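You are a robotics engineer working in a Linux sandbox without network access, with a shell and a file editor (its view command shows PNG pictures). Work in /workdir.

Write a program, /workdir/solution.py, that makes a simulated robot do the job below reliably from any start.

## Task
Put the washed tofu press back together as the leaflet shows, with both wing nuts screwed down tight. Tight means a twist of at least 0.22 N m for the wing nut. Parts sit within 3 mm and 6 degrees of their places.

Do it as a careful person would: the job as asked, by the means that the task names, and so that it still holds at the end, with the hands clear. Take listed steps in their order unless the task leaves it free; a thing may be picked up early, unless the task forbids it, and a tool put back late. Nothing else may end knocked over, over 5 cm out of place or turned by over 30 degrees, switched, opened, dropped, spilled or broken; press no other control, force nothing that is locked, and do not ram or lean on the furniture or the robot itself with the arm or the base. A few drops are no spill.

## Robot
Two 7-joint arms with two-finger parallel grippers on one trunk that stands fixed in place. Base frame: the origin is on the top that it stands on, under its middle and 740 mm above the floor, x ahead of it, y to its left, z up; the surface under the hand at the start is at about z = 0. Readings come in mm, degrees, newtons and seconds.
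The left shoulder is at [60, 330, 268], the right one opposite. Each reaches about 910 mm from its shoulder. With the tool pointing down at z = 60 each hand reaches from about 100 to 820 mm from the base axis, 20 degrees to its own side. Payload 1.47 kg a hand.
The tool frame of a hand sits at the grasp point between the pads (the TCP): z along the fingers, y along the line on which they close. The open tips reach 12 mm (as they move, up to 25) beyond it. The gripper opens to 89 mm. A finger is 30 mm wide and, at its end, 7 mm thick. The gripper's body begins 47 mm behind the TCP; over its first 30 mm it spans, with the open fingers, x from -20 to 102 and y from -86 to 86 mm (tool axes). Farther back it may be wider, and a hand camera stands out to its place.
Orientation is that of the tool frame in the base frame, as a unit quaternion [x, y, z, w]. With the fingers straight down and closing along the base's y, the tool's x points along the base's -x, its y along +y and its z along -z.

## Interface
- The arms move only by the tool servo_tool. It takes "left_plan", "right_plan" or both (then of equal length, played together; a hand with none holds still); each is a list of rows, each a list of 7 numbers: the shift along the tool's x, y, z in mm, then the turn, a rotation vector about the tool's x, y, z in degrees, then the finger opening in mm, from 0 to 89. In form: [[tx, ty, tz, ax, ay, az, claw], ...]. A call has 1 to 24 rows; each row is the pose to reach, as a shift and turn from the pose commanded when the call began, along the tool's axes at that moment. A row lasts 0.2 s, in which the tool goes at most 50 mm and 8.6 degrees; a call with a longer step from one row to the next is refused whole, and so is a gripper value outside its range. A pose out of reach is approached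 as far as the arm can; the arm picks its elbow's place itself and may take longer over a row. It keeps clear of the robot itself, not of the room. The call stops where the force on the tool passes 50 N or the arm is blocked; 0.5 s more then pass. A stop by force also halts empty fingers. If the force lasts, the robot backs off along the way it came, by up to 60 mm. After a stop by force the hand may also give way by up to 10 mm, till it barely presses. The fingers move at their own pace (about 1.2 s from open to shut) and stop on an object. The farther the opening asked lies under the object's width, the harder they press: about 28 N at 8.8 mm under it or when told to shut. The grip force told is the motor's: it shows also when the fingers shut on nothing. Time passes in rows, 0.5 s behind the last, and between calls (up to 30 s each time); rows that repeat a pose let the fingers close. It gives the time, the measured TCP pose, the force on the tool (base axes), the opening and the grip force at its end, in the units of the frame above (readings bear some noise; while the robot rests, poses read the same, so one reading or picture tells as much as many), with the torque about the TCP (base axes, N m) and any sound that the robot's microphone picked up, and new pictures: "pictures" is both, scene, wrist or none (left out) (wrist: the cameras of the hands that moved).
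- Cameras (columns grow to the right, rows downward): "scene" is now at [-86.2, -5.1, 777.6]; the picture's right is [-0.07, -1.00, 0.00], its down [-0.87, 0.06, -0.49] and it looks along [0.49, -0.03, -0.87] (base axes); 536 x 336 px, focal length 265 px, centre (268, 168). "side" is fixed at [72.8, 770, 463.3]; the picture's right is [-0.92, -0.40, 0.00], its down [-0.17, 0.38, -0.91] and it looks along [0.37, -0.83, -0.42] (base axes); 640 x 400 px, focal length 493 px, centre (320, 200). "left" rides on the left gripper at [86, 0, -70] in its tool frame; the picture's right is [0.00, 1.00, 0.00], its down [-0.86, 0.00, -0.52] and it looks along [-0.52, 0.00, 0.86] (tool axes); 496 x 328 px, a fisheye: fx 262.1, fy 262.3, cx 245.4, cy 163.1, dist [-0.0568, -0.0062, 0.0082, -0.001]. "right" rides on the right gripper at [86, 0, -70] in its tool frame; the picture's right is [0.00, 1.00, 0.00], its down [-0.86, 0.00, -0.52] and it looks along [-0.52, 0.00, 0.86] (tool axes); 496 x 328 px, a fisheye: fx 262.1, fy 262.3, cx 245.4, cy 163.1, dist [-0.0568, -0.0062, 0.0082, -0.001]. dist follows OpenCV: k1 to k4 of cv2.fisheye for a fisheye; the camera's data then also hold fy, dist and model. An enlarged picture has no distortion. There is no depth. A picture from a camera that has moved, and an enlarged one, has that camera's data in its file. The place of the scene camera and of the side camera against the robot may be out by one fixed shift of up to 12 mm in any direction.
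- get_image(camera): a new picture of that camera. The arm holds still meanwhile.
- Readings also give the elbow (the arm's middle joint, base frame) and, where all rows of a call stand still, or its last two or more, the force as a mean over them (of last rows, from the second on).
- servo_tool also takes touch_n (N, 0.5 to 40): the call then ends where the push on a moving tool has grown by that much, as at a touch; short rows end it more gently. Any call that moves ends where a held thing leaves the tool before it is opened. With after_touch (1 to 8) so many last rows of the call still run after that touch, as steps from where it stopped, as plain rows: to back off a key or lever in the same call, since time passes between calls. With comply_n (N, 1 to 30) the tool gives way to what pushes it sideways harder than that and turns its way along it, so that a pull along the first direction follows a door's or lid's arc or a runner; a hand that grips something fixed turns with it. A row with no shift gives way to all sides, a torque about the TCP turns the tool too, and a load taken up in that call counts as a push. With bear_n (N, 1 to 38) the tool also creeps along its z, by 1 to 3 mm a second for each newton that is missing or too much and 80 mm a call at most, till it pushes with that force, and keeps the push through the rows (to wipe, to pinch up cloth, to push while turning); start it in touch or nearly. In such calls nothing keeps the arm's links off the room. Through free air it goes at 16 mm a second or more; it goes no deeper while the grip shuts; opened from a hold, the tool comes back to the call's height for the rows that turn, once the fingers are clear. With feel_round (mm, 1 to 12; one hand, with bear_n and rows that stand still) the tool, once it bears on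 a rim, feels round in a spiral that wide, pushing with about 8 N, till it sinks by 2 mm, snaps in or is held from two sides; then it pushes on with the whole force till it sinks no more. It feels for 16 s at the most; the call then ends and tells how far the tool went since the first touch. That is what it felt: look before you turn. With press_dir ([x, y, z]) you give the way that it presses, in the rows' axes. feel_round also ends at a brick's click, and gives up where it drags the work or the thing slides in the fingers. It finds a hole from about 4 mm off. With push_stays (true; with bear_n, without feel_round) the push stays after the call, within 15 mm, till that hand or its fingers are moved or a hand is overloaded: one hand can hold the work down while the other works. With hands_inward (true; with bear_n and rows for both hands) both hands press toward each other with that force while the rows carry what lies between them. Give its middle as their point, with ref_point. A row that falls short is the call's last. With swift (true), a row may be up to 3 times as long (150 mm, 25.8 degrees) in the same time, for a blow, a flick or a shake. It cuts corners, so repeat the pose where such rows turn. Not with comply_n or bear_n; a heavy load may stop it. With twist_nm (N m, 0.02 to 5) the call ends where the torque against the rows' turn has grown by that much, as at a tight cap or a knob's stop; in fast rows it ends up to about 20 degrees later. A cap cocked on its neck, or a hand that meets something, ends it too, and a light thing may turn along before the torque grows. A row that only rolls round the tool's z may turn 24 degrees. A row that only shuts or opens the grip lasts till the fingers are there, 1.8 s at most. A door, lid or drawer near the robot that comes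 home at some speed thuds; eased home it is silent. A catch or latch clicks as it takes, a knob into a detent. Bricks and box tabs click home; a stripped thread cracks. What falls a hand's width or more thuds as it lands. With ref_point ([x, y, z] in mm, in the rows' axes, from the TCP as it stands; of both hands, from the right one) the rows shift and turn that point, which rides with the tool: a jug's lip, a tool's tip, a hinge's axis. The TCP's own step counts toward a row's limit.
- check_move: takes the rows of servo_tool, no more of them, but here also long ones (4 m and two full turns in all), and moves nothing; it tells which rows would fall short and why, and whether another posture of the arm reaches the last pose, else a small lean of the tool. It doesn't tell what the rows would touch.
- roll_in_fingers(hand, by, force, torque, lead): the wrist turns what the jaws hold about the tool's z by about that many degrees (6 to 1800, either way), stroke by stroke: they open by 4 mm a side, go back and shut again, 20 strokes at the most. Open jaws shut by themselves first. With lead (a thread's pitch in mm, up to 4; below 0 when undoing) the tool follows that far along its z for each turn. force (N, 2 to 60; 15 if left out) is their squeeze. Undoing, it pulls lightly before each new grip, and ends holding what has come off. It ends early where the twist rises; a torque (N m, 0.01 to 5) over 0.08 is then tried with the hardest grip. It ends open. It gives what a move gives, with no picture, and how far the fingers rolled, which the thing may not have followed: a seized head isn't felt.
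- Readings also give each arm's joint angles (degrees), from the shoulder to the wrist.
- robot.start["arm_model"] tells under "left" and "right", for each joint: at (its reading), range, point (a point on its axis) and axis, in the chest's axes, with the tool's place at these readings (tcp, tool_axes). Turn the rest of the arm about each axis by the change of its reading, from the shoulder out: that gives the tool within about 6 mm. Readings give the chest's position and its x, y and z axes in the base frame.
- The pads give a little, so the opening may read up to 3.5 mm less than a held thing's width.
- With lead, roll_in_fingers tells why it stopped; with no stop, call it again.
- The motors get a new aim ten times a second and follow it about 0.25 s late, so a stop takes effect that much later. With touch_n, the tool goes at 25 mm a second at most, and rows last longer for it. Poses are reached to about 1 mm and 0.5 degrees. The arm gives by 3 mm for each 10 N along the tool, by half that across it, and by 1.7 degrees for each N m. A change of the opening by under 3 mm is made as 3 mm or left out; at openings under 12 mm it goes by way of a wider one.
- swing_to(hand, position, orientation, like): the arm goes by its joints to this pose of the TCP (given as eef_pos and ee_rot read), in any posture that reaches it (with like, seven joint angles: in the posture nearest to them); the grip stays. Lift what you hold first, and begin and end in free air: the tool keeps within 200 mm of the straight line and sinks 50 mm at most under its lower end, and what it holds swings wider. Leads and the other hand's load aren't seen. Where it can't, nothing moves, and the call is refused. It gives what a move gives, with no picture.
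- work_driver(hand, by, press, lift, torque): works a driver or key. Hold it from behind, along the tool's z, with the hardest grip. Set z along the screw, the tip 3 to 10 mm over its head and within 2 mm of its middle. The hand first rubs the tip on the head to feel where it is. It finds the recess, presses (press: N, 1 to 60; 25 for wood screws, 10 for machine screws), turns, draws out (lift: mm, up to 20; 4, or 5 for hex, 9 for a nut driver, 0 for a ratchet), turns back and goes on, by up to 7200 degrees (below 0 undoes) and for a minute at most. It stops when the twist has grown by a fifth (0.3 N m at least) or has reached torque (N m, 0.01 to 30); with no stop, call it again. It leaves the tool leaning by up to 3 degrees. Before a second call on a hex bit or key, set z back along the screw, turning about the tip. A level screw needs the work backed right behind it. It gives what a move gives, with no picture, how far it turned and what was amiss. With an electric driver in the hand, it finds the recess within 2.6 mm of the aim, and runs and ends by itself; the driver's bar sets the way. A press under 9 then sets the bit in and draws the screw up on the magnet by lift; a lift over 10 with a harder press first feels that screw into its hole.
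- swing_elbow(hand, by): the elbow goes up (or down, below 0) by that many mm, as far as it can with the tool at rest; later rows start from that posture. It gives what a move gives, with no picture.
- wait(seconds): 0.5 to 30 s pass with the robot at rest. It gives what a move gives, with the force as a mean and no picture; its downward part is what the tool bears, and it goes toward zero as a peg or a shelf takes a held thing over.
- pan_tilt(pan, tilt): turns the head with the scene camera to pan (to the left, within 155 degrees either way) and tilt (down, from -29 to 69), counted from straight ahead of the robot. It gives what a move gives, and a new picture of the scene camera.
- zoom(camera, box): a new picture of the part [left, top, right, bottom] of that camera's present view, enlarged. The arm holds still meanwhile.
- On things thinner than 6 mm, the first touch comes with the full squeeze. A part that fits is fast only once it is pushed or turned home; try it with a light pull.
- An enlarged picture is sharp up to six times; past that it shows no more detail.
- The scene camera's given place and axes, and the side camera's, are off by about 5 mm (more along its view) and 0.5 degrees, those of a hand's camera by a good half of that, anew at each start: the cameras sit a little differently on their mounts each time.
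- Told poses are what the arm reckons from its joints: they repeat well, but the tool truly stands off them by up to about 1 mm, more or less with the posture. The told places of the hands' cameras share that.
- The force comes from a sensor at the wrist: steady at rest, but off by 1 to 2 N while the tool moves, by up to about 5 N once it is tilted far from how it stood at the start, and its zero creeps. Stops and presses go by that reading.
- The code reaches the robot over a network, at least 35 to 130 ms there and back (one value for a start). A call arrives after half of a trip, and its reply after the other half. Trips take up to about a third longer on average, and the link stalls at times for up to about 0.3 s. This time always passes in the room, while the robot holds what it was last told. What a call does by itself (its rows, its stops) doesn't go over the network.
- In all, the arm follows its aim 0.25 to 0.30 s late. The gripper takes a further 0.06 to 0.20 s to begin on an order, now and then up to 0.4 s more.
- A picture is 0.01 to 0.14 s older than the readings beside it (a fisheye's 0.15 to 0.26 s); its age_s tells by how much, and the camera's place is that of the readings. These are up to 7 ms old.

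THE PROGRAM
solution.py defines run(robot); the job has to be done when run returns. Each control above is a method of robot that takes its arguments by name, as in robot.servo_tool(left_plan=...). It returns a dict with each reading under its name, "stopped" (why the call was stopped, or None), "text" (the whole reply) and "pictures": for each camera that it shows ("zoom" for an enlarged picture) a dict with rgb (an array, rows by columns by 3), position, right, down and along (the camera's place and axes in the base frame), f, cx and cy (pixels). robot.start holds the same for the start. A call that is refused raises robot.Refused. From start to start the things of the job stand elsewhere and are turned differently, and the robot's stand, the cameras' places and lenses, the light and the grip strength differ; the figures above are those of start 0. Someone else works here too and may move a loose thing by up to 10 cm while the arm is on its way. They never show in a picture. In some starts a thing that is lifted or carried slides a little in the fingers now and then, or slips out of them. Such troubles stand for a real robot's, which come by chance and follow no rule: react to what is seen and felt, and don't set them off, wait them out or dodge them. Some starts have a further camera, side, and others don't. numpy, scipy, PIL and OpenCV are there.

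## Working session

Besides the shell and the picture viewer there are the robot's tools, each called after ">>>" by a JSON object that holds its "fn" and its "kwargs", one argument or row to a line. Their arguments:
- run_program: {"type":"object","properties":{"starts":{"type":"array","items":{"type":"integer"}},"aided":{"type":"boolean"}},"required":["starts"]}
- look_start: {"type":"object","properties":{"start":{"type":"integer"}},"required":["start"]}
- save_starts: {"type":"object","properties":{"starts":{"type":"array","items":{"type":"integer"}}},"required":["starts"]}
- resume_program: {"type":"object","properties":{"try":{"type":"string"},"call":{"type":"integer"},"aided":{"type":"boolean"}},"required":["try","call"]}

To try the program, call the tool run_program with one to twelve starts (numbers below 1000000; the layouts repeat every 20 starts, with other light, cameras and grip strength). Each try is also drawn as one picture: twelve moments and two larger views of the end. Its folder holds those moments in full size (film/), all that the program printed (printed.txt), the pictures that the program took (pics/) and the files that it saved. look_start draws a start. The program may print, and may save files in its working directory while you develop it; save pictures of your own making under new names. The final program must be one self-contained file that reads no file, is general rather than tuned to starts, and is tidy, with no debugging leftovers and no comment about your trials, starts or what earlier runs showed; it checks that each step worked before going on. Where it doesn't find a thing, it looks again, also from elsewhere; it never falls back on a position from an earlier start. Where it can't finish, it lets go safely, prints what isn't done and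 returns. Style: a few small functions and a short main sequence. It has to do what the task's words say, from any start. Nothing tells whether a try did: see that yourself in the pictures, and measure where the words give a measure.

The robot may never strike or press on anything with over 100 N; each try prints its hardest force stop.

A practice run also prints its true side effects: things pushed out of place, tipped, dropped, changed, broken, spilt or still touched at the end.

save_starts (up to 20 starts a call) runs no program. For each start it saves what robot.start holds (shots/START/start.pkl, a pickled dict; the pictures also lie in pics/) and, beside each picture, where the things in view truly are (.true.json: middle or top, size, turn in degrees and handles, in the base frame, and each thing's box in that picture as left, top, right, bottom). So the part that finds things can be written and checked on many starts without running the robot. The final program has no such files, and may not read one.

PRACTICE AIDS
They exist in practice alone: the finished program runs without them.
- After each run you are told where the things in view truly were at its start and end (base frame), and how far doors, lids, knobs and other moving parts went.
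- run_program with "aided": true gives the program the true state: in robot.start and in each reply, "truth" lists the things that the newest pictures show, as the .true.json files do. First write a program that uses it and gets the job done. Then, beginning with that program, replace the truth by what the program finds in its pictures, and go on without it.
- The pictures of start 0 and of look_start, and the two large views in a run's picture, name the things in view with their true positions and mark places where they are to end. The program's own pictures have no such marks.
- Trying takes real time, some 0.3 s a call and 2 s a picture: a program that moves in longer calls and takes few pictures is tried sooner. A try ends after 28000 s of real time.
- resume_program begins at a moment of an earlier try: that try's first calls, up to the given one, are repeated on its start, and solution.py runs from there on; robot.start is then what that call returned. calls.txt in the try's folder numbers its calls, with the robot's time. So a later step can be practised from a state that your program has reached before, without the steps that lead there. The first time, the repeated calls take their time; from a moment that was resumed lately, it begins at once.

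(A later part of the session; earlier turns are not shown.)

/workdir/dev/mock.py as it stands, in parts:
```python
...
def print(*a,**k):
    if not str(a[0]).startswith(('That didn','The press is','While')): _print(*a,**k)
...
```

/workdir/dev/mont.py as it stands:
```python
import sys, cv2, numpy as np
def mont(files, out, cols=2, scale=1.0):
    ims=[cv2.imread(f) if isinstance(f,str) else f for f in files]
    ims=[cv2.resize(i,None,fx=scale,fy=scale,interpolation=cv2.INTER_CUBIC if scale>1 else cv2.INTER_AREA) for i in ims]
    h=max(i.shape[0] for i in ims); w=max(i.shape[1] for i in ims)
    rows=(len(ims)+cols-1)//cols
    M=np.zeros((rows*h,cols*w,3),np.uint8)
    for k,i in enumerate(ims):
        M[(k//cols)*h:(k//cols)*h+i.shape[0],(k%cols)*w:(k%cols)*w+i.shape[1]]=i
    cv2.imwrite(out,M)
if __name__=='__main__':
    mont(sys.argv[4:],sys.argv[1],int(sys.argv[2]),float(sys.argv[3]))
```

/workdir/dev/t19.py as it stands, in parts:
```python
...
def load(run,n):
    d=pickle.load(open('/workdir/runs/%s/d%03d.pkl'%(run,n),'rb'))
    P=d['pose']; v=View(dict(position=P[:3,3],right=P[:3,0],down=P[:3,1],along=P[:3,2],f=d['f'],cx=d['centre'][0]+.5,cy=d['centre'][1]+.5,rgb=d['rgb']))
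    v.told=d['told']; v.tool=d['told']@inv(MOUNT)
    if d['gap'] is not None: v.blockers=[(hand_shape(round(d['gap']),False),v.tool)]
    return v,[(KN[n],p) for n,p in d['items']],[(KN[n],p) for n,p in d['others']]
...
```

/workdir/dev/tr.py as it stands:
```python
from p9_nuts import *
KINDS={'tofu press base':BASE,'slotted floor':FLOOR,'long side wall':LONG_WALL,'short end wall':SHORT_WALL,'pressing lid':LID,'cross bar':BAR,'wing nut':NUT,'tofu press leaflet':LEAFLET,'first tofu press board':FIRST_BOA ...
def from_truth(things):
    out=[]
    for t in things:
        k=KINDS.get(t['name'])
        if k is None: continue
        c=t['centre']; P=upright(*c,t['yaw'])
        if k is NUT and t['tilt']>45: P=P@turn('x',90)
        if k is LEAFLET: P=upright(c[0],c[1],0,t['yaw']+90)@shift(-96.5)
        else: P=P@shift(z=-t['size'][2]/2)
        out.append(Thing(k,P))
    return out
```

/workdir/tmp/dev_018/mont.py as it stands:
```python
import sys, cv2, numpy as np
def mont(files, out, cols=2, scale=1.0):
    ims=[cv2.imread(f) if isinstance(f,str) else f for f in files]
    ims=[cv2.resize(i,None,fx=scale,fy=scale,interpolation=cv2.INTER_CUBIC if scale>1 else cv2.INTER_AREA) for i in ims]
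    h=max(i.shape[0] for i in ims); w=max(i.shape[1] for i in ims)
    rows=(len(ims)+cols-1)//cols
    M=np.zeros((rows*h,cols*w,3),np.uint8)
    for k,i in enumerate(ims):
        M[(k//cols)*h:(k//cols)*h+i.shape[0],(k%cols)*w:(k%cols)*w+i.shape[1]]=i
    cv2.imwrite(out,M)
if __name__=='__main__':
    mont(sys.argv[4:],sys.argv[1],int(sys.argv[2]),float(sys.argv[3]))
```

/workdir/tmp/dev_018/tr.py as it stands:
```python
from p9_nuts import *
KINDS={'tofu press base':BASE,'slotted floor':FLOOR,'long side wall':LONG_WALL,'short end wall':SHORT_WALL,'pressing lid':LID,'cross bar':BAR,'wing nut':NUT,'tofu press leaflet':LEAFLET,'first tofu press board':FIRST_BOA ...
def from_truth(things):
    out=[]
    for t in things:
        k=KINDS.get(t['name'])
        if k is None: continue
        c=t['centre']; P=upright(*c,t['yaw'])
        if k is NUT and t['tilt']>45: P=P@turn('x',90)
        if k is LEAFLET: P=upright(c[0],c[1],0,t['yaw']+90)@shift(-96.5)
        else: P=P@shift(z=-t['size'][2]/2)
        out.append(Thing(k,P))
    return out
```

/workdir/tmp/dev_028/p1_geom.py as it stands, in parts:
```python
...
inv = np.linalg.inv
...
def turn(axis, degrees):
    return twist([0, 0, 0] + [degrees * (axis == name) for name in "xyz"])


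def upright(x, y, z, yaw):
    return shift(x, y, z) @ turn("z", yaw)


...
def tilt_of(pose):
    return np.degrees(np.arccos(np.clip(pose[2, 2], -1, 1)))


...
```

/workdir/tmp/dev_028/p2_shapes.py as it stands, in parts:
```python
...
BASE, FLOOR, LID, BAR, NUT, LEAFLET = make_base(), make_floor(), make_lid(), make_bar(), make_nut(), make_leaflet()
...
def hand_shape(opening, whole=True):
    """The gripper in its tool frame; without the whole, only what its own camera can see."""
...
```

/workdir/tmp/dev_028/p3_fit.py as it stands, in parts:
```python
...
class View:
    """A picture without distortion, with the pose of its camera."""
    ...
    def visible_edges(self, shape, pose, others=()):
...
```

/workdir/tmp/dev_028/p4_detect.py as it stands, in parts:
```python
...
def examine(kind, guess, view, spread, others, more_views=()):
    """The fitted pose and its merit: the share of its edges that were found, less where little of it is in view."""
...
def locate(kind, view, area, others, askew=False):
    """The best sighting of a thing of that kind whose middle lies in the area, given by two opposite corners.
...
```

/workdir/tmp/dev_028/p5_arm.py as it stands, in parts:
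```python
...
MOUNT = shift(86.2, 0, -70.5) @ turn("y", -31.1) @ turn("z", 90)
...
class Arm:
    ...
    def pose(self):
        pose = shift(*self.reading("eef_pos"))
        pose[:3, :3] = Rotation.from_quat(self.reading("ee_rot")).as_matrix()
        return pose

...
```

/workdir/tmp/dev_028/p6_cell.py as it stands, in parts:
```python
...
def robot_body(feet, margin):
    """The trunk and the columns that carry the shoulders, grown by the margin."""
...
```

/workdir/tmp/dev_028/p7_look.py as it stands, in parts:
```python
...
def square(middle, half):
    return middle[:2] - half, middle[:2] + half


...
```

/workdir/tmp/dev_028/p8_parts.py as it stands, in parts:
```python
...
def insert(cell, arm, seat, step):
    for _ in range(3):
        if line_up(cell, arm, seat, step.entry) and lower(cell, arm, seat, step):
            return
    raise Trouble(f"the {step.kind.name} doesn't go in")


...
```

```bash
cd /workdir; cat dev/sumlog.sh dev/lg.sh; grep -n -A40 "SAVED state7" runs/028_start15/log.txt | cut -c1-210 | head -60
```

```text
for d in "$@"; do echo "== $d"; grep -E "^(TROUBLE|STOP|HEARD|nudge|felt|refused|steps|calibrated)" /workdir/runs/$d/log.txt | sed 's/ stopped in row/ row/' | cut -c1-${W:-130} | uniq | head -${H:-40}; done
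# lg.sh run from to
sed -n "$2,$3p" /workdir/runs/$1/log.txt | grep -v "^STOP.*changed by as much" | sed -E 's/(-?[0-9]+\.[0-9])[0-9]/\1/g; s/-0\.0/0/g; s/ stopped in row/ row/' | cut -c1-${W:-140}
191:SAVED state7 lid t 535.50
192-plan cross bar right 4.27 [-0.00 0.00 27 180 0.00 0.00] [14.89 7.47 0.32 144 0.69 29 -68] False
193-#92 refind cross bar 0.99 [-0.49 -0.47 1.49 -0.41 0.27 0.12]
194-plan cross bar right 4.22 [-0.00 0.00 27 180 0.00 0.00] [14.97 7.12 0.29 144 -0.13 29 -68] False
195-down None [0.36 0.21 -0.02]
196-grip 28.00 [-0.70 0.10 2.10]
197-#93 hold 0.98 [0.29 0.24 -3.32 -0.09 -0.25 0.13]
198-#94 base 0.84 [-0.28 0.25 -0.13 0.00 -0.06 0.04]
199-error [0.23 -0.48 52 -0.43 -0.13 -0.24]
200-#95 hold 0.97 [-0.05 0.01 0.07 -0.01 -0.05 -0.01]
201-#96 base 0.83 [0.14 0.25 -0.05 -0.00 -0.05 0.01]
202-error [0.54 -0.04 41 0.18 0.18 0.25]
203-#97 hold 0.99 [0.01 -0.00 -0.00 -0.00 0.02 -0.00]
204-#98 base 0.85 [0.09 -0.50 -0.11 0.02 -0.00 -0.02]
205-error [-0.23 0.31 41 -0.02 -0.25 -0.24]
206-#99 hold 0.97 [-0.02 -0.01 0.03 0.03 -0.01 0.01]
207-#100 base 0.84 [-0.02 0.21 -0.01 0.01 -0.01 0.03]
208-error [0.49 -0.49 41 0.16 0.24 0.26]
209-#101 hold 0.97 [0.05 0.02 -0.15 0.06 0.06 0.01]
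210-#102 base 0.84 [0.04 -0.18 0.09 0.01 -0.02 -0.00]
211-error [-0.20 -0.11 41 -0.47 0.02 -0.25]
212-lowered -3 None [-0.34 0.41 -0.87 -0.11 0.08 -0.14]
213-#103 base 0.80 [0.01 0.41 -0.06 0.08 0.04 0.01]
214-#104 sits 0.98 [0.39 -0.34 0.38]
215-SAVED state8 cross bar t 588.10
216-plan wing nut left 19.48 [4.94 21 10.66 86 -28 -28] [-12.98 -12.33 0.03 171 10.50 57 6.46] True
217-refused out of reach
218-plan wing nut left 20.31 [2.03 21 15.80 94 -56 0.43] [6.96 -10.46 -0.00 169 -0.74 57 -0.46] True
219-#105 refind wing nut 0.93 [-0.44 -1.02 -1.40 -1.34 0.03 -0.56]
220-plan wing nut left 20.32 [2.03 21 16.28 95 -56 -0.22] [6.71 -10.68 -0.00 169 -0.89 57 -0.55] True
221-down None [-0.45 0.49 -0.05]
222-grip 16.00 [-0.50 0.30 0.30]
223-SHORT left 36.57 0.31 [4.30 -14.30 2.50 169 0.00 61 -1.30] t: 631.5
224-left_eef_pos: [168.8, 319.7, 43.4]
225-left_ee_rot: [0.948, -0.065, -0.31, -0.02]
226-left_force: [-0.2, 0.1, -0.3]
227-left_wrist_torque: [0.0, -0.02, 0.0]
228-left_f
229-SHORT left 36.57 0.31 [4.30 -14.30 2.50 169 0.00 61 -1.30] t: 632.4
230-left_eef_pos: [168.8, 319.7, 43.4]
231-left_ee_rot: [0.948, -0.065, -0.31, -0.02]
```

```bash
cd /workdir; for n in 2 5 12 16 1 14 17; do echo == $n; grep -E "^steps" runs/028_start$n/log.txt | cut -c1-200; done
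```

```text
== 2
steps 0.00 [0.00 0.06 0.07 0.05 0.06 0.04 0.01 -0.06 0.07 0.08 0.07 0.08 0.11 0.08 0.08 0.19 0.06 0.14 0.16 0.20] 61.56 16.70 [-3.50 0.30 0.90]
steps -0.01 [0.00 0.09 0.02 0.02 -0.01 -0.07 -0.01 0.29] 25.37 17.30 [0.30 -1.70 0.20]
steps 0.00 [0.00 0.04 0.05 0.04 0.00 -0.08 0.02 0.19 0.27 0.31 0.43] 31.21 17.30 [0.20 -0.20 0.10]
steps -0.01 [0.00 0.09 0.07 0.06 0.02 -0.06 -0.02 0.42] 25.43 17.30 [0.80 -2.70 0.20]
steps 0.01 [0.00 0.05 0.00 0.00 -0.04 -0.09 0.08 0.29 0.32] 24.47 17.30 [-0.40 -0.10 0.00]
steps -0.01 [0.00 0.04 0.05 0.01 -0.02 -0.06 0.03 0.49] 24.88 17.30 [4.40 -1.20 0.20]
== 5
steps 0.01 [0.00 0.07 0.05 0.02 0.00 -0.08 0.14 0.14 0.20] 24.80 16.60 [-0.30 -0.10 -0.30]
steps -0.02 [0.00 0.06 0.02 0.07 0.00 -0.03 0.01 0.03 0.05 0.11 0.15 0.12 0.14 0.06 0.21] 48.76 16.60 [-0.10 0.10 0.10]
steps 0.01 [0.00 0.07 0.08 0.04 0.00 -0.03 -0.06 0.37] 25.06 17.30 [0.60 -3.20 -0.10]
steps -0.02 [0.00 0.08 0.06 0.04 0.01 -0.02 -0.03 0.12 0.27 0.20 0.20 0.21 0.25 0.25 0.33] 39.64 17.30 [1.20 -3.40 1.50]
steps 0.00 [0.00 0.07 0.08 -0.01 -0.01 -0.03 -0.05 0.48] 25.23 17.30 [-1.30 0.60 0.30]
steps -0.03 [0.00 0.08 0.07 -0.01 0.03 0.01 -0.07 0.34] 25.20 17.30 [0.30 -1.70 0.00]
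== 12
steps 0.03 [0.00 0.05 0.05 0.03 -0.05 -0.05 0.12 0.19 0.27] 24.55 16.80 [0.70 0.40 -0.20]
steps 0.02 [0.00 0.01 0.05 0.00 -0.04 -0.05 0.04 0.09 0.12 0.12 0.07 0.08 0.17 0.14 0.10 0.21] 44.63 16.80 [0.00 -3.40 0.20]
steps 0.03 [0.00 0.07 0.06 0.00 0.00 -0.03 0.09 0.29 0.47] 24.45 17.10 [2.00 -2.70 0.10]
steps 0.01 [0.00 0.08 0.05 0.03 -0.03 -0.04 0.05 0.14 0.17 0.22 0.18 0.27 0.29 0.24 0.32] 39.61 17.10 [-0.90 -3.10 0.90]
steps 0.03 [0.00 0.05 0.03 0.03 0.00 -0.07 0.16 0.33] 22.63 17.10 [1.30 -1.70 -0.20]
steps 0.02 [0.00 0.05 0.06 0.00 -0.04 -0.07 -0.03 0.30 0.33] 27.31 17.10 [-0.60 -0.70 0.30]
== 16
steps 0.00 [0.00 0.11 0.03 0.09 0.06 0.01 -0.03 -0.01 0.13 0.15 0.20] 31.53 16.70 [0.10 -0.40 -0.80]
steps -0.01 [0.00 0.07 0.06 0.07 0.01 0.01 -0.03 0.06 0.04 0.11 0.09 0.09 0.11 0.12 0.13 0.13 0.13 0.15 0.13 0.17 0.15 0.15 0.16 0.16 0.19 0.16 0.17 0.18 0.18 0.17 0.19 0.23] 79.56 17.30 [0.00 1.00 -0
steps 0.00 [0.00 0.03 0.08 0.00 -0.07 -0.04 0.15 0.37] 22.12 17.30 [1.10 -0.20 -1.20]
steps 0.01 [0.00 0.09 0.00 0.06 -0.08 -0.07 0.06 0.20 0.21 0.22 0.22 0.26 0.27 0.27 0.27 0.32] 41.64 17.30 [-3.30 1.70 -0.50]
steps 0.00 [0.00 0.12 0.03 0.00 0.00 -0.06 -0.07 0.46] 25.38 17.60 [0.90 -0.50 -1.50]
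steps 0.00 [0.00 0.01 0.00 -0.02 -0.05 -0.08 -0.05 0.23 0.29 0.29 0.37] 31.72 17.30 [-0.30 1.50 -0.50]
== 1
steps 0.00 [0.00 0.05 0.05 0.05 0.05 0.05 0.06 0.07 0.01 -0.04 -0.04 0.08 0.01 0.09 0.09 0.11 0.10 0.13 0.06 0.05 0.12 0.16 0.24] 76.71 16.80 [-0.40 0.00 1.00]
steps 0.01 [0.00 0.04 0.04 0.01 -0.02 -0.01 0.02 0.43] 25.50 17.20 [-0.40 0.30 1.10]
steps 0.00 [0.00 0.07 0.06 0.02 0.02 -0.02 0.05 0.25 0.26 0.20 0.24 0.33] 33.47 17.20 [-0.60 -3.20 0.60]
steps 0.00 [0.00 0.06 0.05 0.04 0.00 -0.06 -0.02 0.49] 25.27 17.60 [-0.10 0.20 1.00]
steps 0.00 [0.00 0.06 0.04 0.05 0.00 -0.02 0.00 0.37] 25.06 17.20 [-1.80 -0.40 1.20]
steps 0.00 [0.00 0.07 0.05 0.03 -0.04 -0.04 0.00 0.54] 25.32 17.20 [-0.40 0.00 1.30]
== 14
steps 0.00 [0.00 0.00 0.02 0.01 0.05 0.03 -0.01 -0.04 0.01 -0.05 0.10 0.15 0.13 0.17 0.18 0.15 0.22] 52.39 16.80 [-4.80 2.00 -4.20]
steps 0.01 [0.00 0.07 0.02 0.01 0.02 -0.03 0.00 0.26] 25.61 16.80 [-0.20 0.20 -1.00]
steps 0.00 [0.00 0.03 0.01 0.06 -0.04 -0.01 -0.03 0.23 0.25 0.25 0.32] 31.38 17.20 [-2.00 1.10 -1.50]
steps 0.01 [0.00 0.03 0.04 0.03 -0.01 -0.04 0.00 0.16 0.34] 27.21 17.20 [0.00 -0.10 -0.90]
steps 0.00 [0.00 0.06 0.02 0.04 -0.06 -0.07 -0.05 0.33] 25.38 17.20 [-2.50 0.60 -1.50]
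steps 0.00 [0.00 0.06 0.04 0.03 0.03 -0.01 -0.04 0.33] 25.63 17.20 [0.30 -0.50 -1.30]
== 17
steps 0.00 [0.00 0.09 0.09 0.00 -0.03 -0.05 0.09 0.11 0.11 0.13 0.12 0.12 0.14 0.14 0.15 0.17 0.17 0.19 0.20] 44.38 17.10 [-3.70 0.60 -0.30]
steps 0.01 [0.00 0.07 0.06 0.05 -0.01 -0.05 -0.05 0.07 0.08 0.08 0.08 0.08 0.08 0.09 0.08 0.08 0.08 0.08 0.08 0.08 0.10 0.13 0.11 0.11 0.15 0.12 0.14 0.14 0.11 0.11 0.13 0.13 0.13 0.12 0.13 0.14 0.14 
steps 0.02 [0.00 0.08 0.03 0.00 -0.02 -0.06 0.03 0.55] 24.80 17.70 [0.30 0.40 -0.80]
steps 0.01 [0.00 0.03 0.02 -0.02 -0.04 -0.06 0.06 0.21 0.22 0.23 0.20 0.23 0.26 0.26 0.25 0.28 0.27 0.28 0.29 0.30 0.30 0.33] 53.18 17.10 [-0.30 -2.70 -0.40]
steps 0.03 [0.00 0.05 0.01 0.05 0.02 -0.04 0.01 0.60] 24.58 17.70 [-1.80 -1.30 -0.30]
steps 0.02 [0.00 0.07 0.07 0.05 0.00 -0.05 -0.05 0.22 0.30 0.32] 29.56 17.10 [-0.90 -0.40 -0.20]
```

```bash
cd /workdir; grep -h HEARD runs/028_start*/log.txt | sed -E 's/t [0-9.]+//' | cut -c1-150 | sort | uniq -c | sort -rn | head; sed -n 495,506p runs/028_start15/calls.txt | cut -c1-200; grep -n "" runs/028_start15/calls.txt | sed -n 455,475p | cut -c1-220; python3 -c "
import json; print([t for t in json.load(open('shots/0/pics/000_scene.true.json'))['things'] if 'nut' in t['name']][0])"
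```

```text
      6 HEARD  heard: thud
495 655.6 s servo_tool
496 656.7 s servo_tool
497 657.9 s servo_tool
498 659.7 s servo_tool
499 661.0 s servo_tool
500 662.4 s servo_tool
501 662.7 s check_move
502 664.1 s servo_tool
503 667.7 s swing_to
455:455 601.7 s servo_tool
456:456 601.8 s check_move
457:457 606.7 s check_move
458:458 608.2 s servo_tool
459:459 609.5 s swing_to
460:460 609.6 s check_move
461:461 611.1 s servo_tool
462:462 611.2 s check_move
463:463 612.4 s wait
464:464 612.5 s zoom
465:465 617.7 s check_move
466:466 618.6 s servo_tool
467:467 618.7 s check_move
468:468 620.2 s servo_tool
469:469 623.2 s servo_tool
470:470 626.8 s servo_tool
471:471 627.6 s servo_tool
472:472 629.3 s servo_tool
473:473 630.7 s servo_tool
474:474 631.5 s servo_tool
475:475 632.4 s servo_tool
{'name': 'wing nut', 'centre': [172.0, 116.0, 9.0], 'size': [43.0, 18.0, 22.0], 'yaw': 171.0, 'tilt': 90, 'foot_top_z': [0.0, 18.0], 'box': [213, 212, 222, 226]}
```

```bash
cd /workdir; W=150 H=60 bash dev/sumlog.sh 028_start2 028_start16 028_start17 | grep -v "^steps\|^calib"
```

```text
== 028_start2
TROUBLE the slotted floor slipped out
STOP t 131.10 row 1 (left hand): the held thing left the tool; the commanded pose is now the measured one
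STOP t 317.20 row 2 (left hand): it sank and bears again, or is held from two sides; the commanded pose is now the measured one
felt ft hand): it sank and bears again, or is [3.97 0.80 -1.35 -0.06 1.19 -0.60]
TROUBLE the long wall doesn't sit in its place
STOP t 365.50 row 1 (left hand): the held thing left the tool; the commanded pose is now the measured one
TROUBLE the short wall slipped out
felt  [1.47 2.21 16.33 -0.54 0.33 -1.00]
refused the right arm can't get down there
HEARD t 946.50 heard: thud
STOP t 946.50 stopped (right hand): the held thing left the tool; the commanded pose is now the measured one
TROUBLE the wing nut slipped out
STOP t 1310.40 row 1 (right hand): the held thing left the tool; the commanded pose is now the measured one
TROUBLE the wing nut slipped out
STOP t 1353.70 row 1 (right hand): the held thing left the tool; the commanded pose is now the measured one
TROUBLE the wing nut slipped out
STOP t 1432.60 row 1 (right hand): the held thing left the tool; the commanded pose is now the measured one
TROUBLE the wing nut slipped out
HEARD t 1486.90 heard: thud
STOP t 1486.90 stopped (right hand): the held thing left the tool; the commanded pose is now the measured one
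TROUBLE the wing nut slipped out
STOP t 1838.10 row 2 (right hand): it sank and bears again, or is held from two sides; the commanded pose is now the measured one
felt ght hand): it sank and bears again, or i [-0.93 1.74 -0.74 -0.44 -0.30 -0.07]
== 028_start16
HEARD t 241.60 heard: thud
STOP t 241.60 stopped (left hand): the held thing left the tool; the commanded pose is now the measured one
TROUBLE the long wall slipped out
STOP t 355.10 row 2 (left hand): it sank and bears again, or is held from two sides; the commanded pose is now the measured one
felt ft hand): it sank and bears again, or is [-1.27 1.07 0.73 -0.48 -1.17 -0.28]
STOP t 613.90 row 9 (right hand): the held thing left the tool; the commanded pose is now the measured one
HEARD t 651.40 heard: thud
STOP t 651.40 stopped (right hand): the held thing left the tool; the commanded pose is now the measured one
TROUBLE the wing nut slipped out
refused the right arm can't get down there
STOP t 949.50 row 3 (left hand): the held thing left the tool; the commanded pose is now the measured one
TROUBLE the wing nut slipped out
== 028_start17
STOP t 485.50 row 2 (right hand): it sank and bears again, or is held from two sides; the commanded pose is now the measured one
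felt ght hand): it sank and bears again, or i [-4.03 -0.25 -1.72 -0.14 1.47 -0.01]
TROUBLE the wing nut slipped out
HEARD t 560.50 heard: thud
STOP t 560.50 stopped (right hand): the held thing left the tool; the commanded pose is now the measured one
TROUBLE the right arm was held up: stopped (right hand): the held thing left the tool; the commanded pose is now the measured one
STOP t 621.50 row 2 (right hand): it sank and bears again, or is held from two sides; the commanded pose is now the measured one
felt ght hand): it sank and bears again, or i [-1.86 -1.08 -0.16 0.04 0.09 0.20]
```

```bash
cd /workdir; for n in 2 16 17; do echo == $n; sed -n '/SAVED state8/,$p' runs/028_start$n/log.txt | grep -E "^(plan|grip|TROUBLE|down|stuck|locate|STOP|nudge|SHORT)" | sed -E 's/(-?[0-9]+\.[0-9])[0-9]/\1/g; s/-0\.0/0/g; s/\] \[.*\]/]/; s/\(right hand\)|\(left hand\)//; s/; the commanded.*//' | awk '/^plan/{p=$0; next} {if(p)print p; p=""; print}' | cut -c1-100 | head -64; done
```

```text
== 2
plan cross bar right 3.9 [0 0.0 27 180 0.0 0.0] False
down None [0.4 -0.1 0.8]
grip 28.1 [0.2 -0.6 1.0]
plan wing nut right 23.6 [3.8 19.8 6.0 59 18.7 -56] True
locate wing nut 0.6 [63 215 17.0] -156.4 94.6
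plan wing nut right 22.7 [2.2 19.8 8.2 60 38 -68] True
locate wing nut 0.6 [62 211 7.0] -167.4 76.7
locate wing nut 0.6 [63 211 7.7] -167.0 75.7
locate wing nut 0.7 [67 216 17.6] -156.8 90.4
plan wing nut left 21.2 [0.0 20 6.7 42 42 -83] True
locate wing nut 0.5 [-15.5 332 16.8] -5.7 115.9
locate wing nut 0.7 [62 210 31] -155.6 88.4
plan wing nut left 20.4 [0.0 20 7.4 43 43 -82] True
locate wing nut 0.8 [62 214 14.1] -154.0 89.0
locate wing nut 0.9 [62 214 13.4] -154.3 88.7
locate wing nut 0.8 [66 216 16.1] -155.9 91.1
locate wing nut 0.3 [62 211 30] -167.2 89.2
locate wing nut 0.6 [61 212 18.6] -166.6 110.1
locate wing nut 0.9 [62 215 16.9] -157.1 90.7
locate wing nut 0.9 [61 214 15.4] -155.6 90.4
locate wing nut 0.8 [64 212 13.1] -157.0 90.0
locate wing nut 0.5 [69 216 11.1] -161.4 88.2
locate wing nut 0.5 [-42 307 12.9] 54.5 96.6
locate wing nut 0.5 [499 -48 11.5] 21.7 104.7
locate wing nut 0.8 [233 -343 13.2] -26.2 89.5
plan wing nut right 15.9 [3.4 22 11.0 88 -22 -22] True
down None [0.3 -0.7 -1.1]
grip 20.9 [0.5 -1.1 -0.7]
plan wing nut right 7.5 [0 16.4 22 69 -69 69] True
down None [-0.1 -0.4 -0.8]
grip 41.9 [0.9 -1.1 0.1]
STOP t 946.5 stopped : the held thing left the tool
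TROUBLE the wing nut slipped out
locate wing nut 0.9 [383 -301 19.3] 131.8 121.7
plan wing nut right 6.8 [0 20 9.7 44 -44 82] True
down None [-0.4 0 -1.2]
grip 42.8 [0.7 -1.2 0.3]
plan wing nut right 7.7 [0.0 20 9.7 44 -44 82] True
down None [0.9 0.5 -0.6]
grip 42.8 [0.8 -1.4 -0.2]
plan wing nut right 7.6 [0.0 20 10.0 45 -45 82] True
down None [-0.9 -0.6 -1.0]
grip 42.8 [0.4 -1.5 -0.1]
plan wing nut right 7.8 [0 20 10.0 45 -45 82] True
down None [0.9 0.9 -0.9]
grip 42.8 [0.6 -1.1 0.0]
plan wing nut right 7.6 [0 20 10.0 45 -45 82] True
down None [0.7 -0.1 -1.0]
grip 42.8 [0.7 -1.3 0.1]
plan wing nut right 7.6 [0.0 20 9.9 45 -45 82] True
down None [0.5 -0.6 -0.9]
grip 42.8 [0.7 -1.3 0.1]
plan wing nut right 7.7 [0.0 20 10.1 45 -45 82] True
down None [-0.1 0.4 -0.6]
grip 42.8 [0.8 -1.1 0.5]
plan wing nut right 7.5 [0.0 20 10.1 45 -45 82] True
down None [1.5 -0.2 -1.2]
grip 42.8 [0.6 -1.3 0.5]
plan wing nut right 7.6 [0.0 20 9.9 45 -45 82] True
down None [0.3 0.3 -0.8]
grip 42.8 [0.8 -1.4 0.2]
plan wing nut right 7.6 [0.0 20 9.9 45 -45 82] True
down None [-0.4 -0.1 -0.7]
grip 42.8 [1.1 -1.3 0.7]
== 16
plan wing nut right 12.5 [0.0 16.3 22 70 -70 69] True
down None [0.1 -1.0 -0.9]
grip 41.9 [0.7 0.4 -0.7]
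STOP t 613.9 stopped in row 9 : the held thing left the tool
plan wing nut right 4.9 [0.0 0.0 27 0.0 -180 0.0] False
down None [-0.1 -0.1 -1.1]
grip 18.0 [0.0 0.8 -0.6]
STOP t 651.4 stopped : the held thing left the tool
TROUBLE the wing nut slipped out
locate wing nut 0.8 [424 -220 3.5] 6.5 8.1
plan wing nut right 7.4 [0.0 -1.7 29 -116 116 21] True
down None [-0.5 -0.8 1.0]
grip 42.8 [0.8 0.8 0.1]
plan wing nut right 5.2 [0.0 0.0 27 180 0.0 0.0] False
down None [0.1 0.0 -0.9]
grip 18.0 [0.4 0.4 -0.4]
plan wing nut left 21.8 [5.4 21 10.8 73 0.1 -53] True
down None [0.3 0.0 0]
grip 16.7 [0.5 1.7 -0.1]
plan wing nut left 6.7 [0 16.5 22 69 -69 69] True
down None [-0.5 0.1 -0.9]
grip 41.9 [-0.5 1.0 -0.1]
STOP t 949.5 stopped in row 3 : the held thing left the tool
TROUBLE the wing nut slipped out
locate wing nut 0.9 [403 303 14.2] 48.2 88.4
plan wing nut left 6.7 [0.0 16.4 22 69 -69 69] True
down None [0 0.1 -0.9]
grip 41.9 [0.0 1.1 0.1]
plan wing nut left 5.3 [0.0 0.0 27 180 0.0 0.0] False
down None [-0.7 -0.4 -1.1]
grip 18.0 [0.1 1.3 -0.6]
gripped 18.0 [-0.8 0.4 -1.3]
gripped 18.0 [0.1 0.6 -1.1]
gripped 18.0 [0.4 0.4 -1.7]
gripped 18.0 [-1.7 0.6 -0.8]
gripped 18.0 [0.8 0.4 -1.5]
gripped 18.0 [-2.8 1.1 -0.4]
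== 17
plan wing nut left 15.9 [0.0 18.1 16.7 95 -95 48] True
down None [0.5 -0.1 1.1]
grip 7.2 [0.0 -0.8 -0.5]
locate wing nut 0.6 [198 363 3.4] 18.2 1.5
locate wing nut 0.7 [198 363 3.1] 18.3 2.0
plan wing nut left 8.2 [4.9 0.0 31 171 0 -56] True
down None [1.1 1.4 0]
grip 18.0 [0.2 -0.7 -0.3]
plan wing nut left 4.9 [0.0 0.0 27 180 0.0 0.0] False
down None [0.6 0.1 -0.9]
grip 18.0 [0.1 -0.5 -0.2]
gripped 18.0 [0.1 0.6 -0.5]
gripped 18.0 [1.3 -2.5 -0.2]
gripped 18.0 [0.0 -0.5 0.2]
gripped 18.0 [-1.8 -1.1 -0.1]
gripped 18.0 [0.8 -2.1 -0.2]
gripped 18.0 [-0.8 -0.5 -0.1]
```

```bash
cd /workdir; grep -n "t 946.50" runs/028_start2/log.txt | head -1; L=$(grep -n "t 946.50" runs/028_start2/log.txt | head -1 | cut -d: -f1); W=130 bash dev/lg.sh 028_start2 $L $((L+32)); grep -n "refind wing" runs/028_start2/log.txt | head -8 | cut -c1-120
```

```text
303:HEARD t 946.50 heard: thud
HEARD t 946.5 heard: thud
STOP t 946.5 stopped (right hand): the held thing left the tool; the commanded pose is now the measured one
TROUBLE the wing nut slipped out
#138 base 0.5 [-0.2 -0.1 -0.2 0 0.0 0]
locate wing nut 0.9 [383 -301 19.3] 131.8 121.7
#139 pick_out
plan wing nut right 6.9 [0 20 10.4 45 -45 81] [7.0 0.0 0.0 156 0 24 -36] True
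#140 refind wing nut 0.9 [-0.5 -0.8 0.0 1.6 -1.0 0.3]
plan wing nut right 6.8 [0 20 9.7 44 -44 82] [6.8 0.0 0.0 156 0 24 -35] True
down None [-0.4 0 -1.2]
grip 42.8 [0.7 -1.2 0.3]
plan wing nut right 7.5 [0 16.4 22 69 -69 69] [7.5 -5.4 -0.2 162 0 23 -117] True
#141 refind wing nut 0.9 [1.8 2.5 9.9 33 -3.7 -0.2]
plan wing nut right 7.7 [0.0 20 9.7 44 -44 82] [8.6 -6.0 -0.2 163 0 23 -112] True
down None [0.9 0.5 -0.6]
grip 42.8 [0.8 -1.4 -0.2]
plan wing nut right 7.5 [0 16.4 22 69 -69 69] [7.5 -5.4 -0.2 162 0 23 -117] True
#142 refind wing nut 0.9 [1.1 1.6 12.2 33 -6.9 -0.1]
plan wing nut right 7.6 [0.0 20 10.0 45 -45 82] [9.2 -5.9 -0.2 163 0 23 -108] True
down None [-0.9 -0.6 -1.0]
grip 42.8 [0.4 -1.5 -0.1]
plan wing nut right 7.5 [0.0 16.4 22 69 -69 69] [7.5 -5.4 -0.2 162 0 23 -118] True
#143 refind wing nut 0.9 [1.2 2.0 12.5 33 1.4 -0.7]
plan wing nut right 7.8 [0 20 10.0 45 -45 82] [9.1 -6.4 -0.3 163 -0.1 23 -117] True
down None [0.9 0.9 -0.9]
grip 42.8 [0.6 -1.1 0.0]
plan wing nut right 7.5 [0 16.4 22 69 -69 69] [7.5 -5.4 -0.2 162 0 23 -118] True
#144 refind wing nut 0.9 [0.2 1.9 12.0 33 -6.1 -0.8]
plan wing nut right 7.6 [0 20 10.0 45 -45 82] [9.2 -5.8 -0.2 163 0 23 -109] True
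down None [0.7 -0.1 -1.0]
grip 42.8 [0.7 -1.3 0.1]
plan wing nut right 7.5 [0.0 16.4 22 69 -69 69] [7.5 -5.4 -0.2 162 0 23 -118] True
#145 refind wing nut 0.9 [1.0 1.6 11.4 33 -5.1 0.2]
248:#113 refind wing nut 0.42 [-1.15 -1.41 3.69 -12.57 -1.19 1.51]
252:#115 refind wing nut 0.55 [1.40 -3.33 -1.72 4.41 -2.31 -2.52]
261:#120 refind wing nut 0.26 [5.28 -0.18 -1.26 -3.34 0.34 -23]
267:#123 refind wing nut 0.18 [-0.80 -2.18 -1.86 -0.44 6.64 -41]
293:#136 refind wing nut 0.98 [0.82 -1.34 -1.53 0.94 -3.43 -18.52]
298:#137 refind wing nut 0.89 [-0.80 -1.00 3.34 1.53 -9.81 -17.56]
310:#140 refind wing nut 0.95 [-0.59 -0.89 0.07 1.64 -1.05 0.36]
315:#141 refind wing nut 0.96 [1.87 2.50 9.95 33 -3.79 -0.22]
```

```bash
cd /workdir; python3 dev/mont.py tmp/m.png 4 0.6 runs/028_start2/d113.png runs/028_start2/d115.png runs/028_start2/d120.png runs/028_start2/d123.png
```

```text
(no output)
```

View /workdir/tmp/m.png

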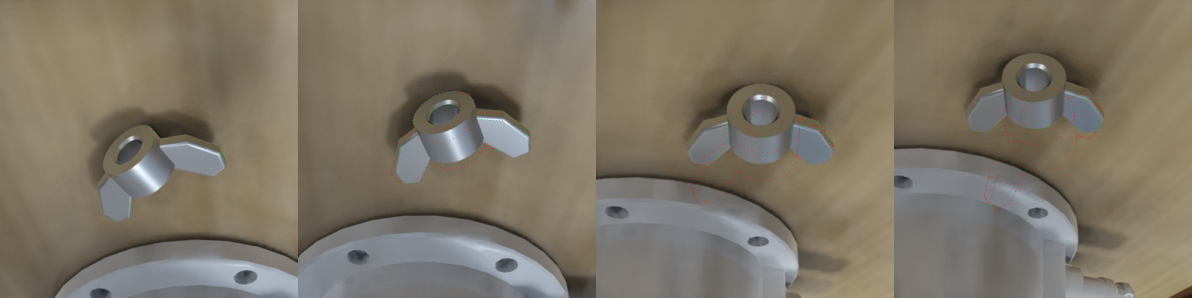

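```bash
cd /workdir/dev; cat t19.py | head -22; cat > /workdir/tmp/t21.py <<'EOF'
import sys,pickle; sys.path.insert(0,'/workdir/dev')
from p9_nuts import *
from tr import KINDS
byname={k.name:k for k in KINDS.values()}
np.set_printoptions(precision=1,suppress=True)
feet=np.array([(0,0),(60,330),(60,-330)])
for n in (113,115,120,123):
    d=pickle.load(open('/workdir/runs/028_start2/d%03d.pkl'%n,'rb'))
    P=d['pose']; v=View(dict(position=P[:3,3],right=P[:3,0],down=P[:3,1],along=P[:3,2],f=d['f'],cx=d['centre'][0]+.5,cy=d['centre'][1]+.5,rgb=d['rgb']))
    tool=d['told']@inv(MOUNT); pose=d['items'][0][1]; others=[(byname[a],b) for a,b in d['others']]
    print(n,P[:3,3],pose[:3,3],tilt_of(pose),d['gap'])
    for name,bl in (('none',[]),('hand',[(hand_shape(round(d['gap']),False),tool)]),('body',[(robot_body(feet,0),np.eye(4))])):
        v.blockers=bl; print('  ',name,len(v.visible_edges(NUT,pose)[0]),len(v.visible_edges(NUT,pose,others)[0]))
    v.blockers=[]
    s=locate(NUT,v,square(pose[:3,3],50),others); print('  locate',s.merit,s.pose[:3,3],tilt_of(s.pose))
EOF
python3 /workdir/tmp/t21.py
```

```text
import pickle,sys,os,re
os.chdir('/workdir/tmp')
exec(open('/workdir/solution.py').read())
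KN={k.name:k for k in KINDS.values()}
def load(run,n):
    d=pickle.load(open('/workdir/runs/%s/d%03d.pkl'%(run,n),'rb'))
    P=d['pose']; v=View(dict(position=P[:3,3],right=P[:3,0],down=P[:3,1],along=P[:3,2],f=d['f'],cx=d['centre'][0]+.5,cy=d['centre'][1]+.5,rgb=d['rgb']))
    v.told=d['told']; v.tool=d['told']@inv(MOUNT)
    if d['gap'] is not None: v.blockers=[(hand_shape(round(d['gap']),False),v.tool)]
    return v,[(KN[n],p) for n,p in d['items']],[(KN[n],p) for n,p in d['others']]
if __name__=='__main__':
  for run,ns in (('022_start12',(70,72,74)),('022_start8',(70,72,74)),('022_start5',(80,82,84))):
    views=[]
    for n in ns:
        v,items,others=load(run,n)
        base=[p for k,p in others if k is BASE][0]
        v.pose=inv(base)@v.pose; v.blockers=[(s,inv(base)@p) for s,p in v.blockers]
        oth=[(k,inv(base)@p) for k,p in others]; views.append(v)
    x=np.array([0,0,0,39.5,9.8,66.,12.])
    def mk(x):
        k=Kind('l'); k.spacing=2; 
        k.block(x[3],x[4],x[6],x[5]); return k,upright(x[0],x[1],36,x[2])
113 [ 37.3 119.8 127.5] [ 62.  215.4   9.3] 92.45434040340423 88.7
   none 255 36
   hand 255 36
   body 255 36
  locate 0.31232238604178264 [ 63.1 209.1  16.2] 86.34738771442434
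115 [ 69.3 122.1 135. ] [ 62.3 212.7  14.6] 99.00325226514052 88.7
   none 266 221
   hand 266 221
   body 266 221
  locate 0.43642508745160646 [ 63.5 211.9  13.1] 87.27671571510109
120 [104.8 123.3 100.5] [ 62.4 212.7  16.9] 87.30800672411621 88.7
   none 268 259
   hand 268 259
   body 268 259
  locate 0.3322066751749734 [ 59.2 220.2   4. ] 8.37328275493529
123 [101.5 117.1 115.4] [ 63.3 208.6  29.2] 90.37987991652706 88.7
   none 267 267
   hand 267 267
   body 267 267
  locate 0.29181758854203055 [ 59.3 219.2   5.1] 10.84694181893531
```

```bash
cd /workdir/dev; cat > /workdir/tmp/t21.py <<'EOF'
import sys,pickle; sys.path.insert(0,'/workdir/dev')
from p9_nuts import *
import p4_detect
from tr import KINDS
byname={k.name:k for k in KINDS.values()}
np.set_printoptions(precision=1,suppress=True)
feet=np.array([(0,0),(60,330),(60,-330)])
def load(run,n):
    d=pickle.load(open('/workdir/runs/%s/d%03d.pkl'%(run,n),'rb'))
    P=d['pose']; v=View(dict(position=P[:3,3],right=P[:3,0],down=P[:3,1],along=P[:3,2],f=d['f'],cx=d['centre'][0]+.5,cy=d['centre'][1]+.5,rgb=d['rgb']))
    v.told=d['told']; v.tool=d['told']@inv(MOUNT); v.blockers=[(robot_body(feet,0),np.eye(4))]
    if d['gap'] is not None: v.blockers+=[(hand_shape(round(d['gap']),False),v.tool)]
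    return v,[(byname.get(a),b) for a,b in d['items']],[(byname[a],b) for a,b in d['others']]
if __name__=='__main__':
  for n in (113,115,120,123):
    v,items,others=load('028_start2',n); pose=items[0][1]
    print(n,[(k.name,p[:3,3],len(v.visible_edges(NUT,pose,[(k,p)])[0])) for k,p in others if k is NUT or len(v.visible_edges(NUT,pose,[(k,p)])[0])<250])
    oth=[o for o in others if o[0] is not NUT]
    s=examine(NUT,upright(61.5,217,9,-156)@turn('x',90),v,(2,2,2,6,6,6),oth); print('  truth',s.merit,s.pose[:3,3],tilt_of(s.pose))
    p4_detect.DBG=n==120
    s=locate(NUT,v,square(pose[:3,3],50),oth); print('  locate',s.merit,s.pose[:3,3],tilt_of(s.pose))
EOF
python3 /workdir/tmp/t21.py; grep -E "locate wing" ../runs/028_start2/log.txt | head -5
```

```text
113 [('wing nut', array([ 63.3, 215.3,   9.9]), 36)]
  truth 0.8338316122440588 [ 62.  216.    8.7] 90.18407040016898
  locate 0.8317013489759718 [ 62.  216.    8.8] 90.2204231862132
115 [('wing nut', array([ 63.3, 215.3,   9.9]), 221)]
  truth 0.7596297250292114 [ 62.5 215.7   8.6] 90.52102256393044
  locate 0.7659101312968669 [ 62.5 215.7   8.6] 90.51933687638969
120 [('wing nut', array([ 63.3, 215.3,   9.9]), 259)]
  truth 0.8622291861802661 [ 61.5 216.4   9.1] 89.93336442451458
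locate wing nut 0.96 [62 215 11.77] -155.95 89.69
locate wing nut 0.75 [62 212 16.46] -148.90 105.01
locate wing nut 0.69 [63 215 17.08] -156.48 94.65
locate wing nut 0.63 [62 211 7.06] -167.47 76.70
locate wing nut 0.68 [63 211 7.72] -167.06 75.71Traceback (most recent call last):
  File "/workdir/tmp/t21.py", line 21, in <module>
    s=locate(NUT,v,square(pose[:3,3],50),oth); print('  locate',s.merit,s.pose[:3,3],tilt_of(s.pose))
                                                                        ~~~~~~^^^^^^
TypeError: 'NoneType' object is not subscriptable
```

```bash
cd /workdir; L=$(grep -n "short wall slipped" runs/028_start14/log.txt | head -1 | cut -d: -f1); sed -n "$L,\$p" runs/028_start14/log.txt | grep -E "^(plan|grip|TROUBLE|down|stuck|locate|STOP|nudge|SHORT|SAVED|refused|#.*refind)" | sed -E 's/(-?[0-9]+\.[0-9])[0-9]/\1/g; s/-0\.0/0/g; s/\] \[.*\]/]/; s/\(right hand\)|\(left hand\)//; s/; the commanded.*//' | cut -c1-110 | head -36; grep -c nudge runs/028_start14/log.txt; grep nudge runs/028_start14/log.txt | cut -c1-90 | awk 'NR%6==0'
```

```text
TROUBLE the short wall slipped out
SHORT left 5.3 0.7 [55 2.0 7.1 113 0.0 65 24] t: 318.0
locate short wall 0.9 [296 -105 10.5] -178.0 61.0
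SAVED state4 long wall t 340.9
SAVED state5 long wall t 353.9
#56 refind short wall 0.9 [0.2 -1.4 0.0 -0.6 0 0.3]
nudge short wall 16.7 left [295 -81 23]
#57 refind short wall 0.9 [-2.6 0.6 -1.2 3.7 -0.1 -0.3]
nudge short wall 15.4 left [329 -80 21]
#58 refind short wall 0.9 [8.6 -1.0 0.2 -2.3 -0.1 0.4]
nudge short wall 15.9 left [304 -81 22]
#59 refind short wall 0.9 [-2.7 0 0.9 -2.3 0.2 0.3]
nudge short wall 17.1 right [285 -81 23]
#60 refind short wall 0.9 [0.0 -0.1 0.6 -2.0 0.4 0.4]
nudge short wall 17.8 left [264 -82 24]
#61 refind short wall 0.9 [-7.8 1.1 -0.7 2.4 -0.5 -0.6]
nudge short wall 16.8 right [288 -81 23]
#62 refind short wall 0.9 [-2.5 0 0.9 -1.9 0.6 0.5]
nudge short wall 18.6 left [267 -82 24]
#63 refind short wall 0.9 [8.1 -1.2 0.4 -3.3 0.0 0.6]
nudge short wall 19.2 left [243 -83 25]
#64 refind short wall 0.9 [-5.2 1.2 -0.9 3.1 -0.5 -1.1]
nudge short wall 18.6 right [273 -82 24]
#65 refind short wall 0.9 [7.3 -0.6 0.0 -2.4 0.6 0.9]
nudge short wall 20.4 right [250 -83 25]
TROUBLE the short wall can't be got hold of
#67 refind short wall 0.9 [-3.4 1.2 -1.0 3.4 -0.6 -0.8]
nudge short wall 17.6 left [278 -82 24]
#68 refind short wall 0.9 [1.4 -0.5 0.5 -3.8 0.2 0.2]
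nudge short wall 27.6 left [256 -83 25]
#69 refind short wall 0.9 [-8.4 1.2 -0.4 3.9 -0.2 -0.5]
nudge short wall 18.2 left [280 -82 24]
#70 refind short wall 0.9 [7.7 -0.9 0.8 -3.9 0.5 0.7]
nudge short wall 20.5 left [252 -83 25]
#71 refind short wall 0.9 [3.2 0.3 -1.4 2.5 -0.4 -0.4]
nudge short wall 18.7 left [269 -82 24]
88
nudge short wall 16.81 right [288 -81 23] [-31 -1.13] 20.00 [35 19.15 -0.90 127 13.77 52 1
nudge short wall 27.68 left [256 -83 25] [24 1.14] 20.00 [75 25 0.01 114 -4.68 61 -9.04]
nudge short wall 14.50 left [305 -81 22] [22 9.99] 0.00 [68 19.92 -0.03 127 0.03 33 2.68]
nudge short wall 16.07 left [340 -75 20] [21 11.70] 0.00 [64 22 -0.04 124 0.04 34 3.17]
nudge short wall 27.85 left [349 -71 21] [-24 -4.22] 36.00 [55 55 -0.02 66 -14.36 92 -21]
nudge short wall 28.58 right [376 -67 19.19] [24 4.28] 36.00 [31 1.98 -0.55 157 79 34 -142
nudge short wall 17.45 right [374 -70 18.58] [-30 -5.46] 20.00 [31 32 0.87 106 7.70 61 -73
nudge short wall 38.45 left [335 -72 21] [-24 -3.83] 36.00 [56 54 -0.02 69 -14.15 91 -21]
nudge short wall 16.87 left [328 -80 21] [28 12.77] 20.00 [61 23 -1.68 122 32 42 148]
nudge short wall 17.54 left [371 -71 19.66] [-32 7.12] 36.00 [33 46 1.61 86 34 68 -87]
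nudge short wall 41.63 left [330 -71 22] [24 4.27] 36.00 [70 44 -2.26 86 -5.67 85 170]
nudge short wall 29.02 right [313 -87 28] [-24 -0.30] 36.00 [25 6.73 0.10 149 78 33 -136]
nudge short wall 24.79 left [333 -87 27] [-32 -0.13] 36.00 [16.68 65 69 95 -84 100 -166]
nudge short wall 49.28 left [262 -88 27] [-24 -0.20] 36.00 [66 48 -2.12 79 -12.98 87 159]
```

```bash
cd /workdir; grep -n "nudge" runs/028_start14/log.txt | tail -1 | cut -c1-100; L=$(grep -n "nudge" runs/028_start14/log.txt | tail -1 | cut -d: -f1); W=120 bash dev/lg.sh 028_start14 $L $((L+9)); ls runs/028_start14/film | head -20; python3 dev/mont.py tmp/m.png 3 0.8 runs/028_start14/d056.png runs/028_start14/d060.png runs/028_start14/d130.png
```

```text
380:nudge short wall 8.83 left [152 -107 17.06] [-16.69 -43] 20.00 [38 23 44 124 -30 61 80]
nudge short wall 8.8 left [152 -107 17.0] [-16.6 -43] 20.0 [38 23 44 124 -30 61 80]
#173 refind short wall 0.8 [-13.1 -9.4 19.7 29 -3.2 -1.5]
plan short wall left 8.6 [18.0 21 28 0.0 -127 127] [38 24 41 131 -29 34 99] True
#174 refind short wall 0.8 [0.2 0.4 -0.2 0.1 0.0 0.2]
plan short wall left 8.0 [18.0 21 28 0.0 -127 127] [38 24 41 131 -29 34 99] True
down None [-0.3 -0.3 -0.2]
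grip 54.8 [-1.5 -0.3 -1.3]
#175 hold 0.9 [-0.3 0 -0.2 -0.1 -0.1 0.0]
#176 hold 0.9 [0 0 0.0 0 0 0.0]
grip 12.0 [0.3 0.4 0.3]
00_0s.png
01_103s.png
02_226s.png
03_433s.png
04_863s.png
05_1183s.png
06_1811s.png
07_2475s.png
08_3209s.png
09_3757s.png
10_4387s.png
11_5020s.png
```

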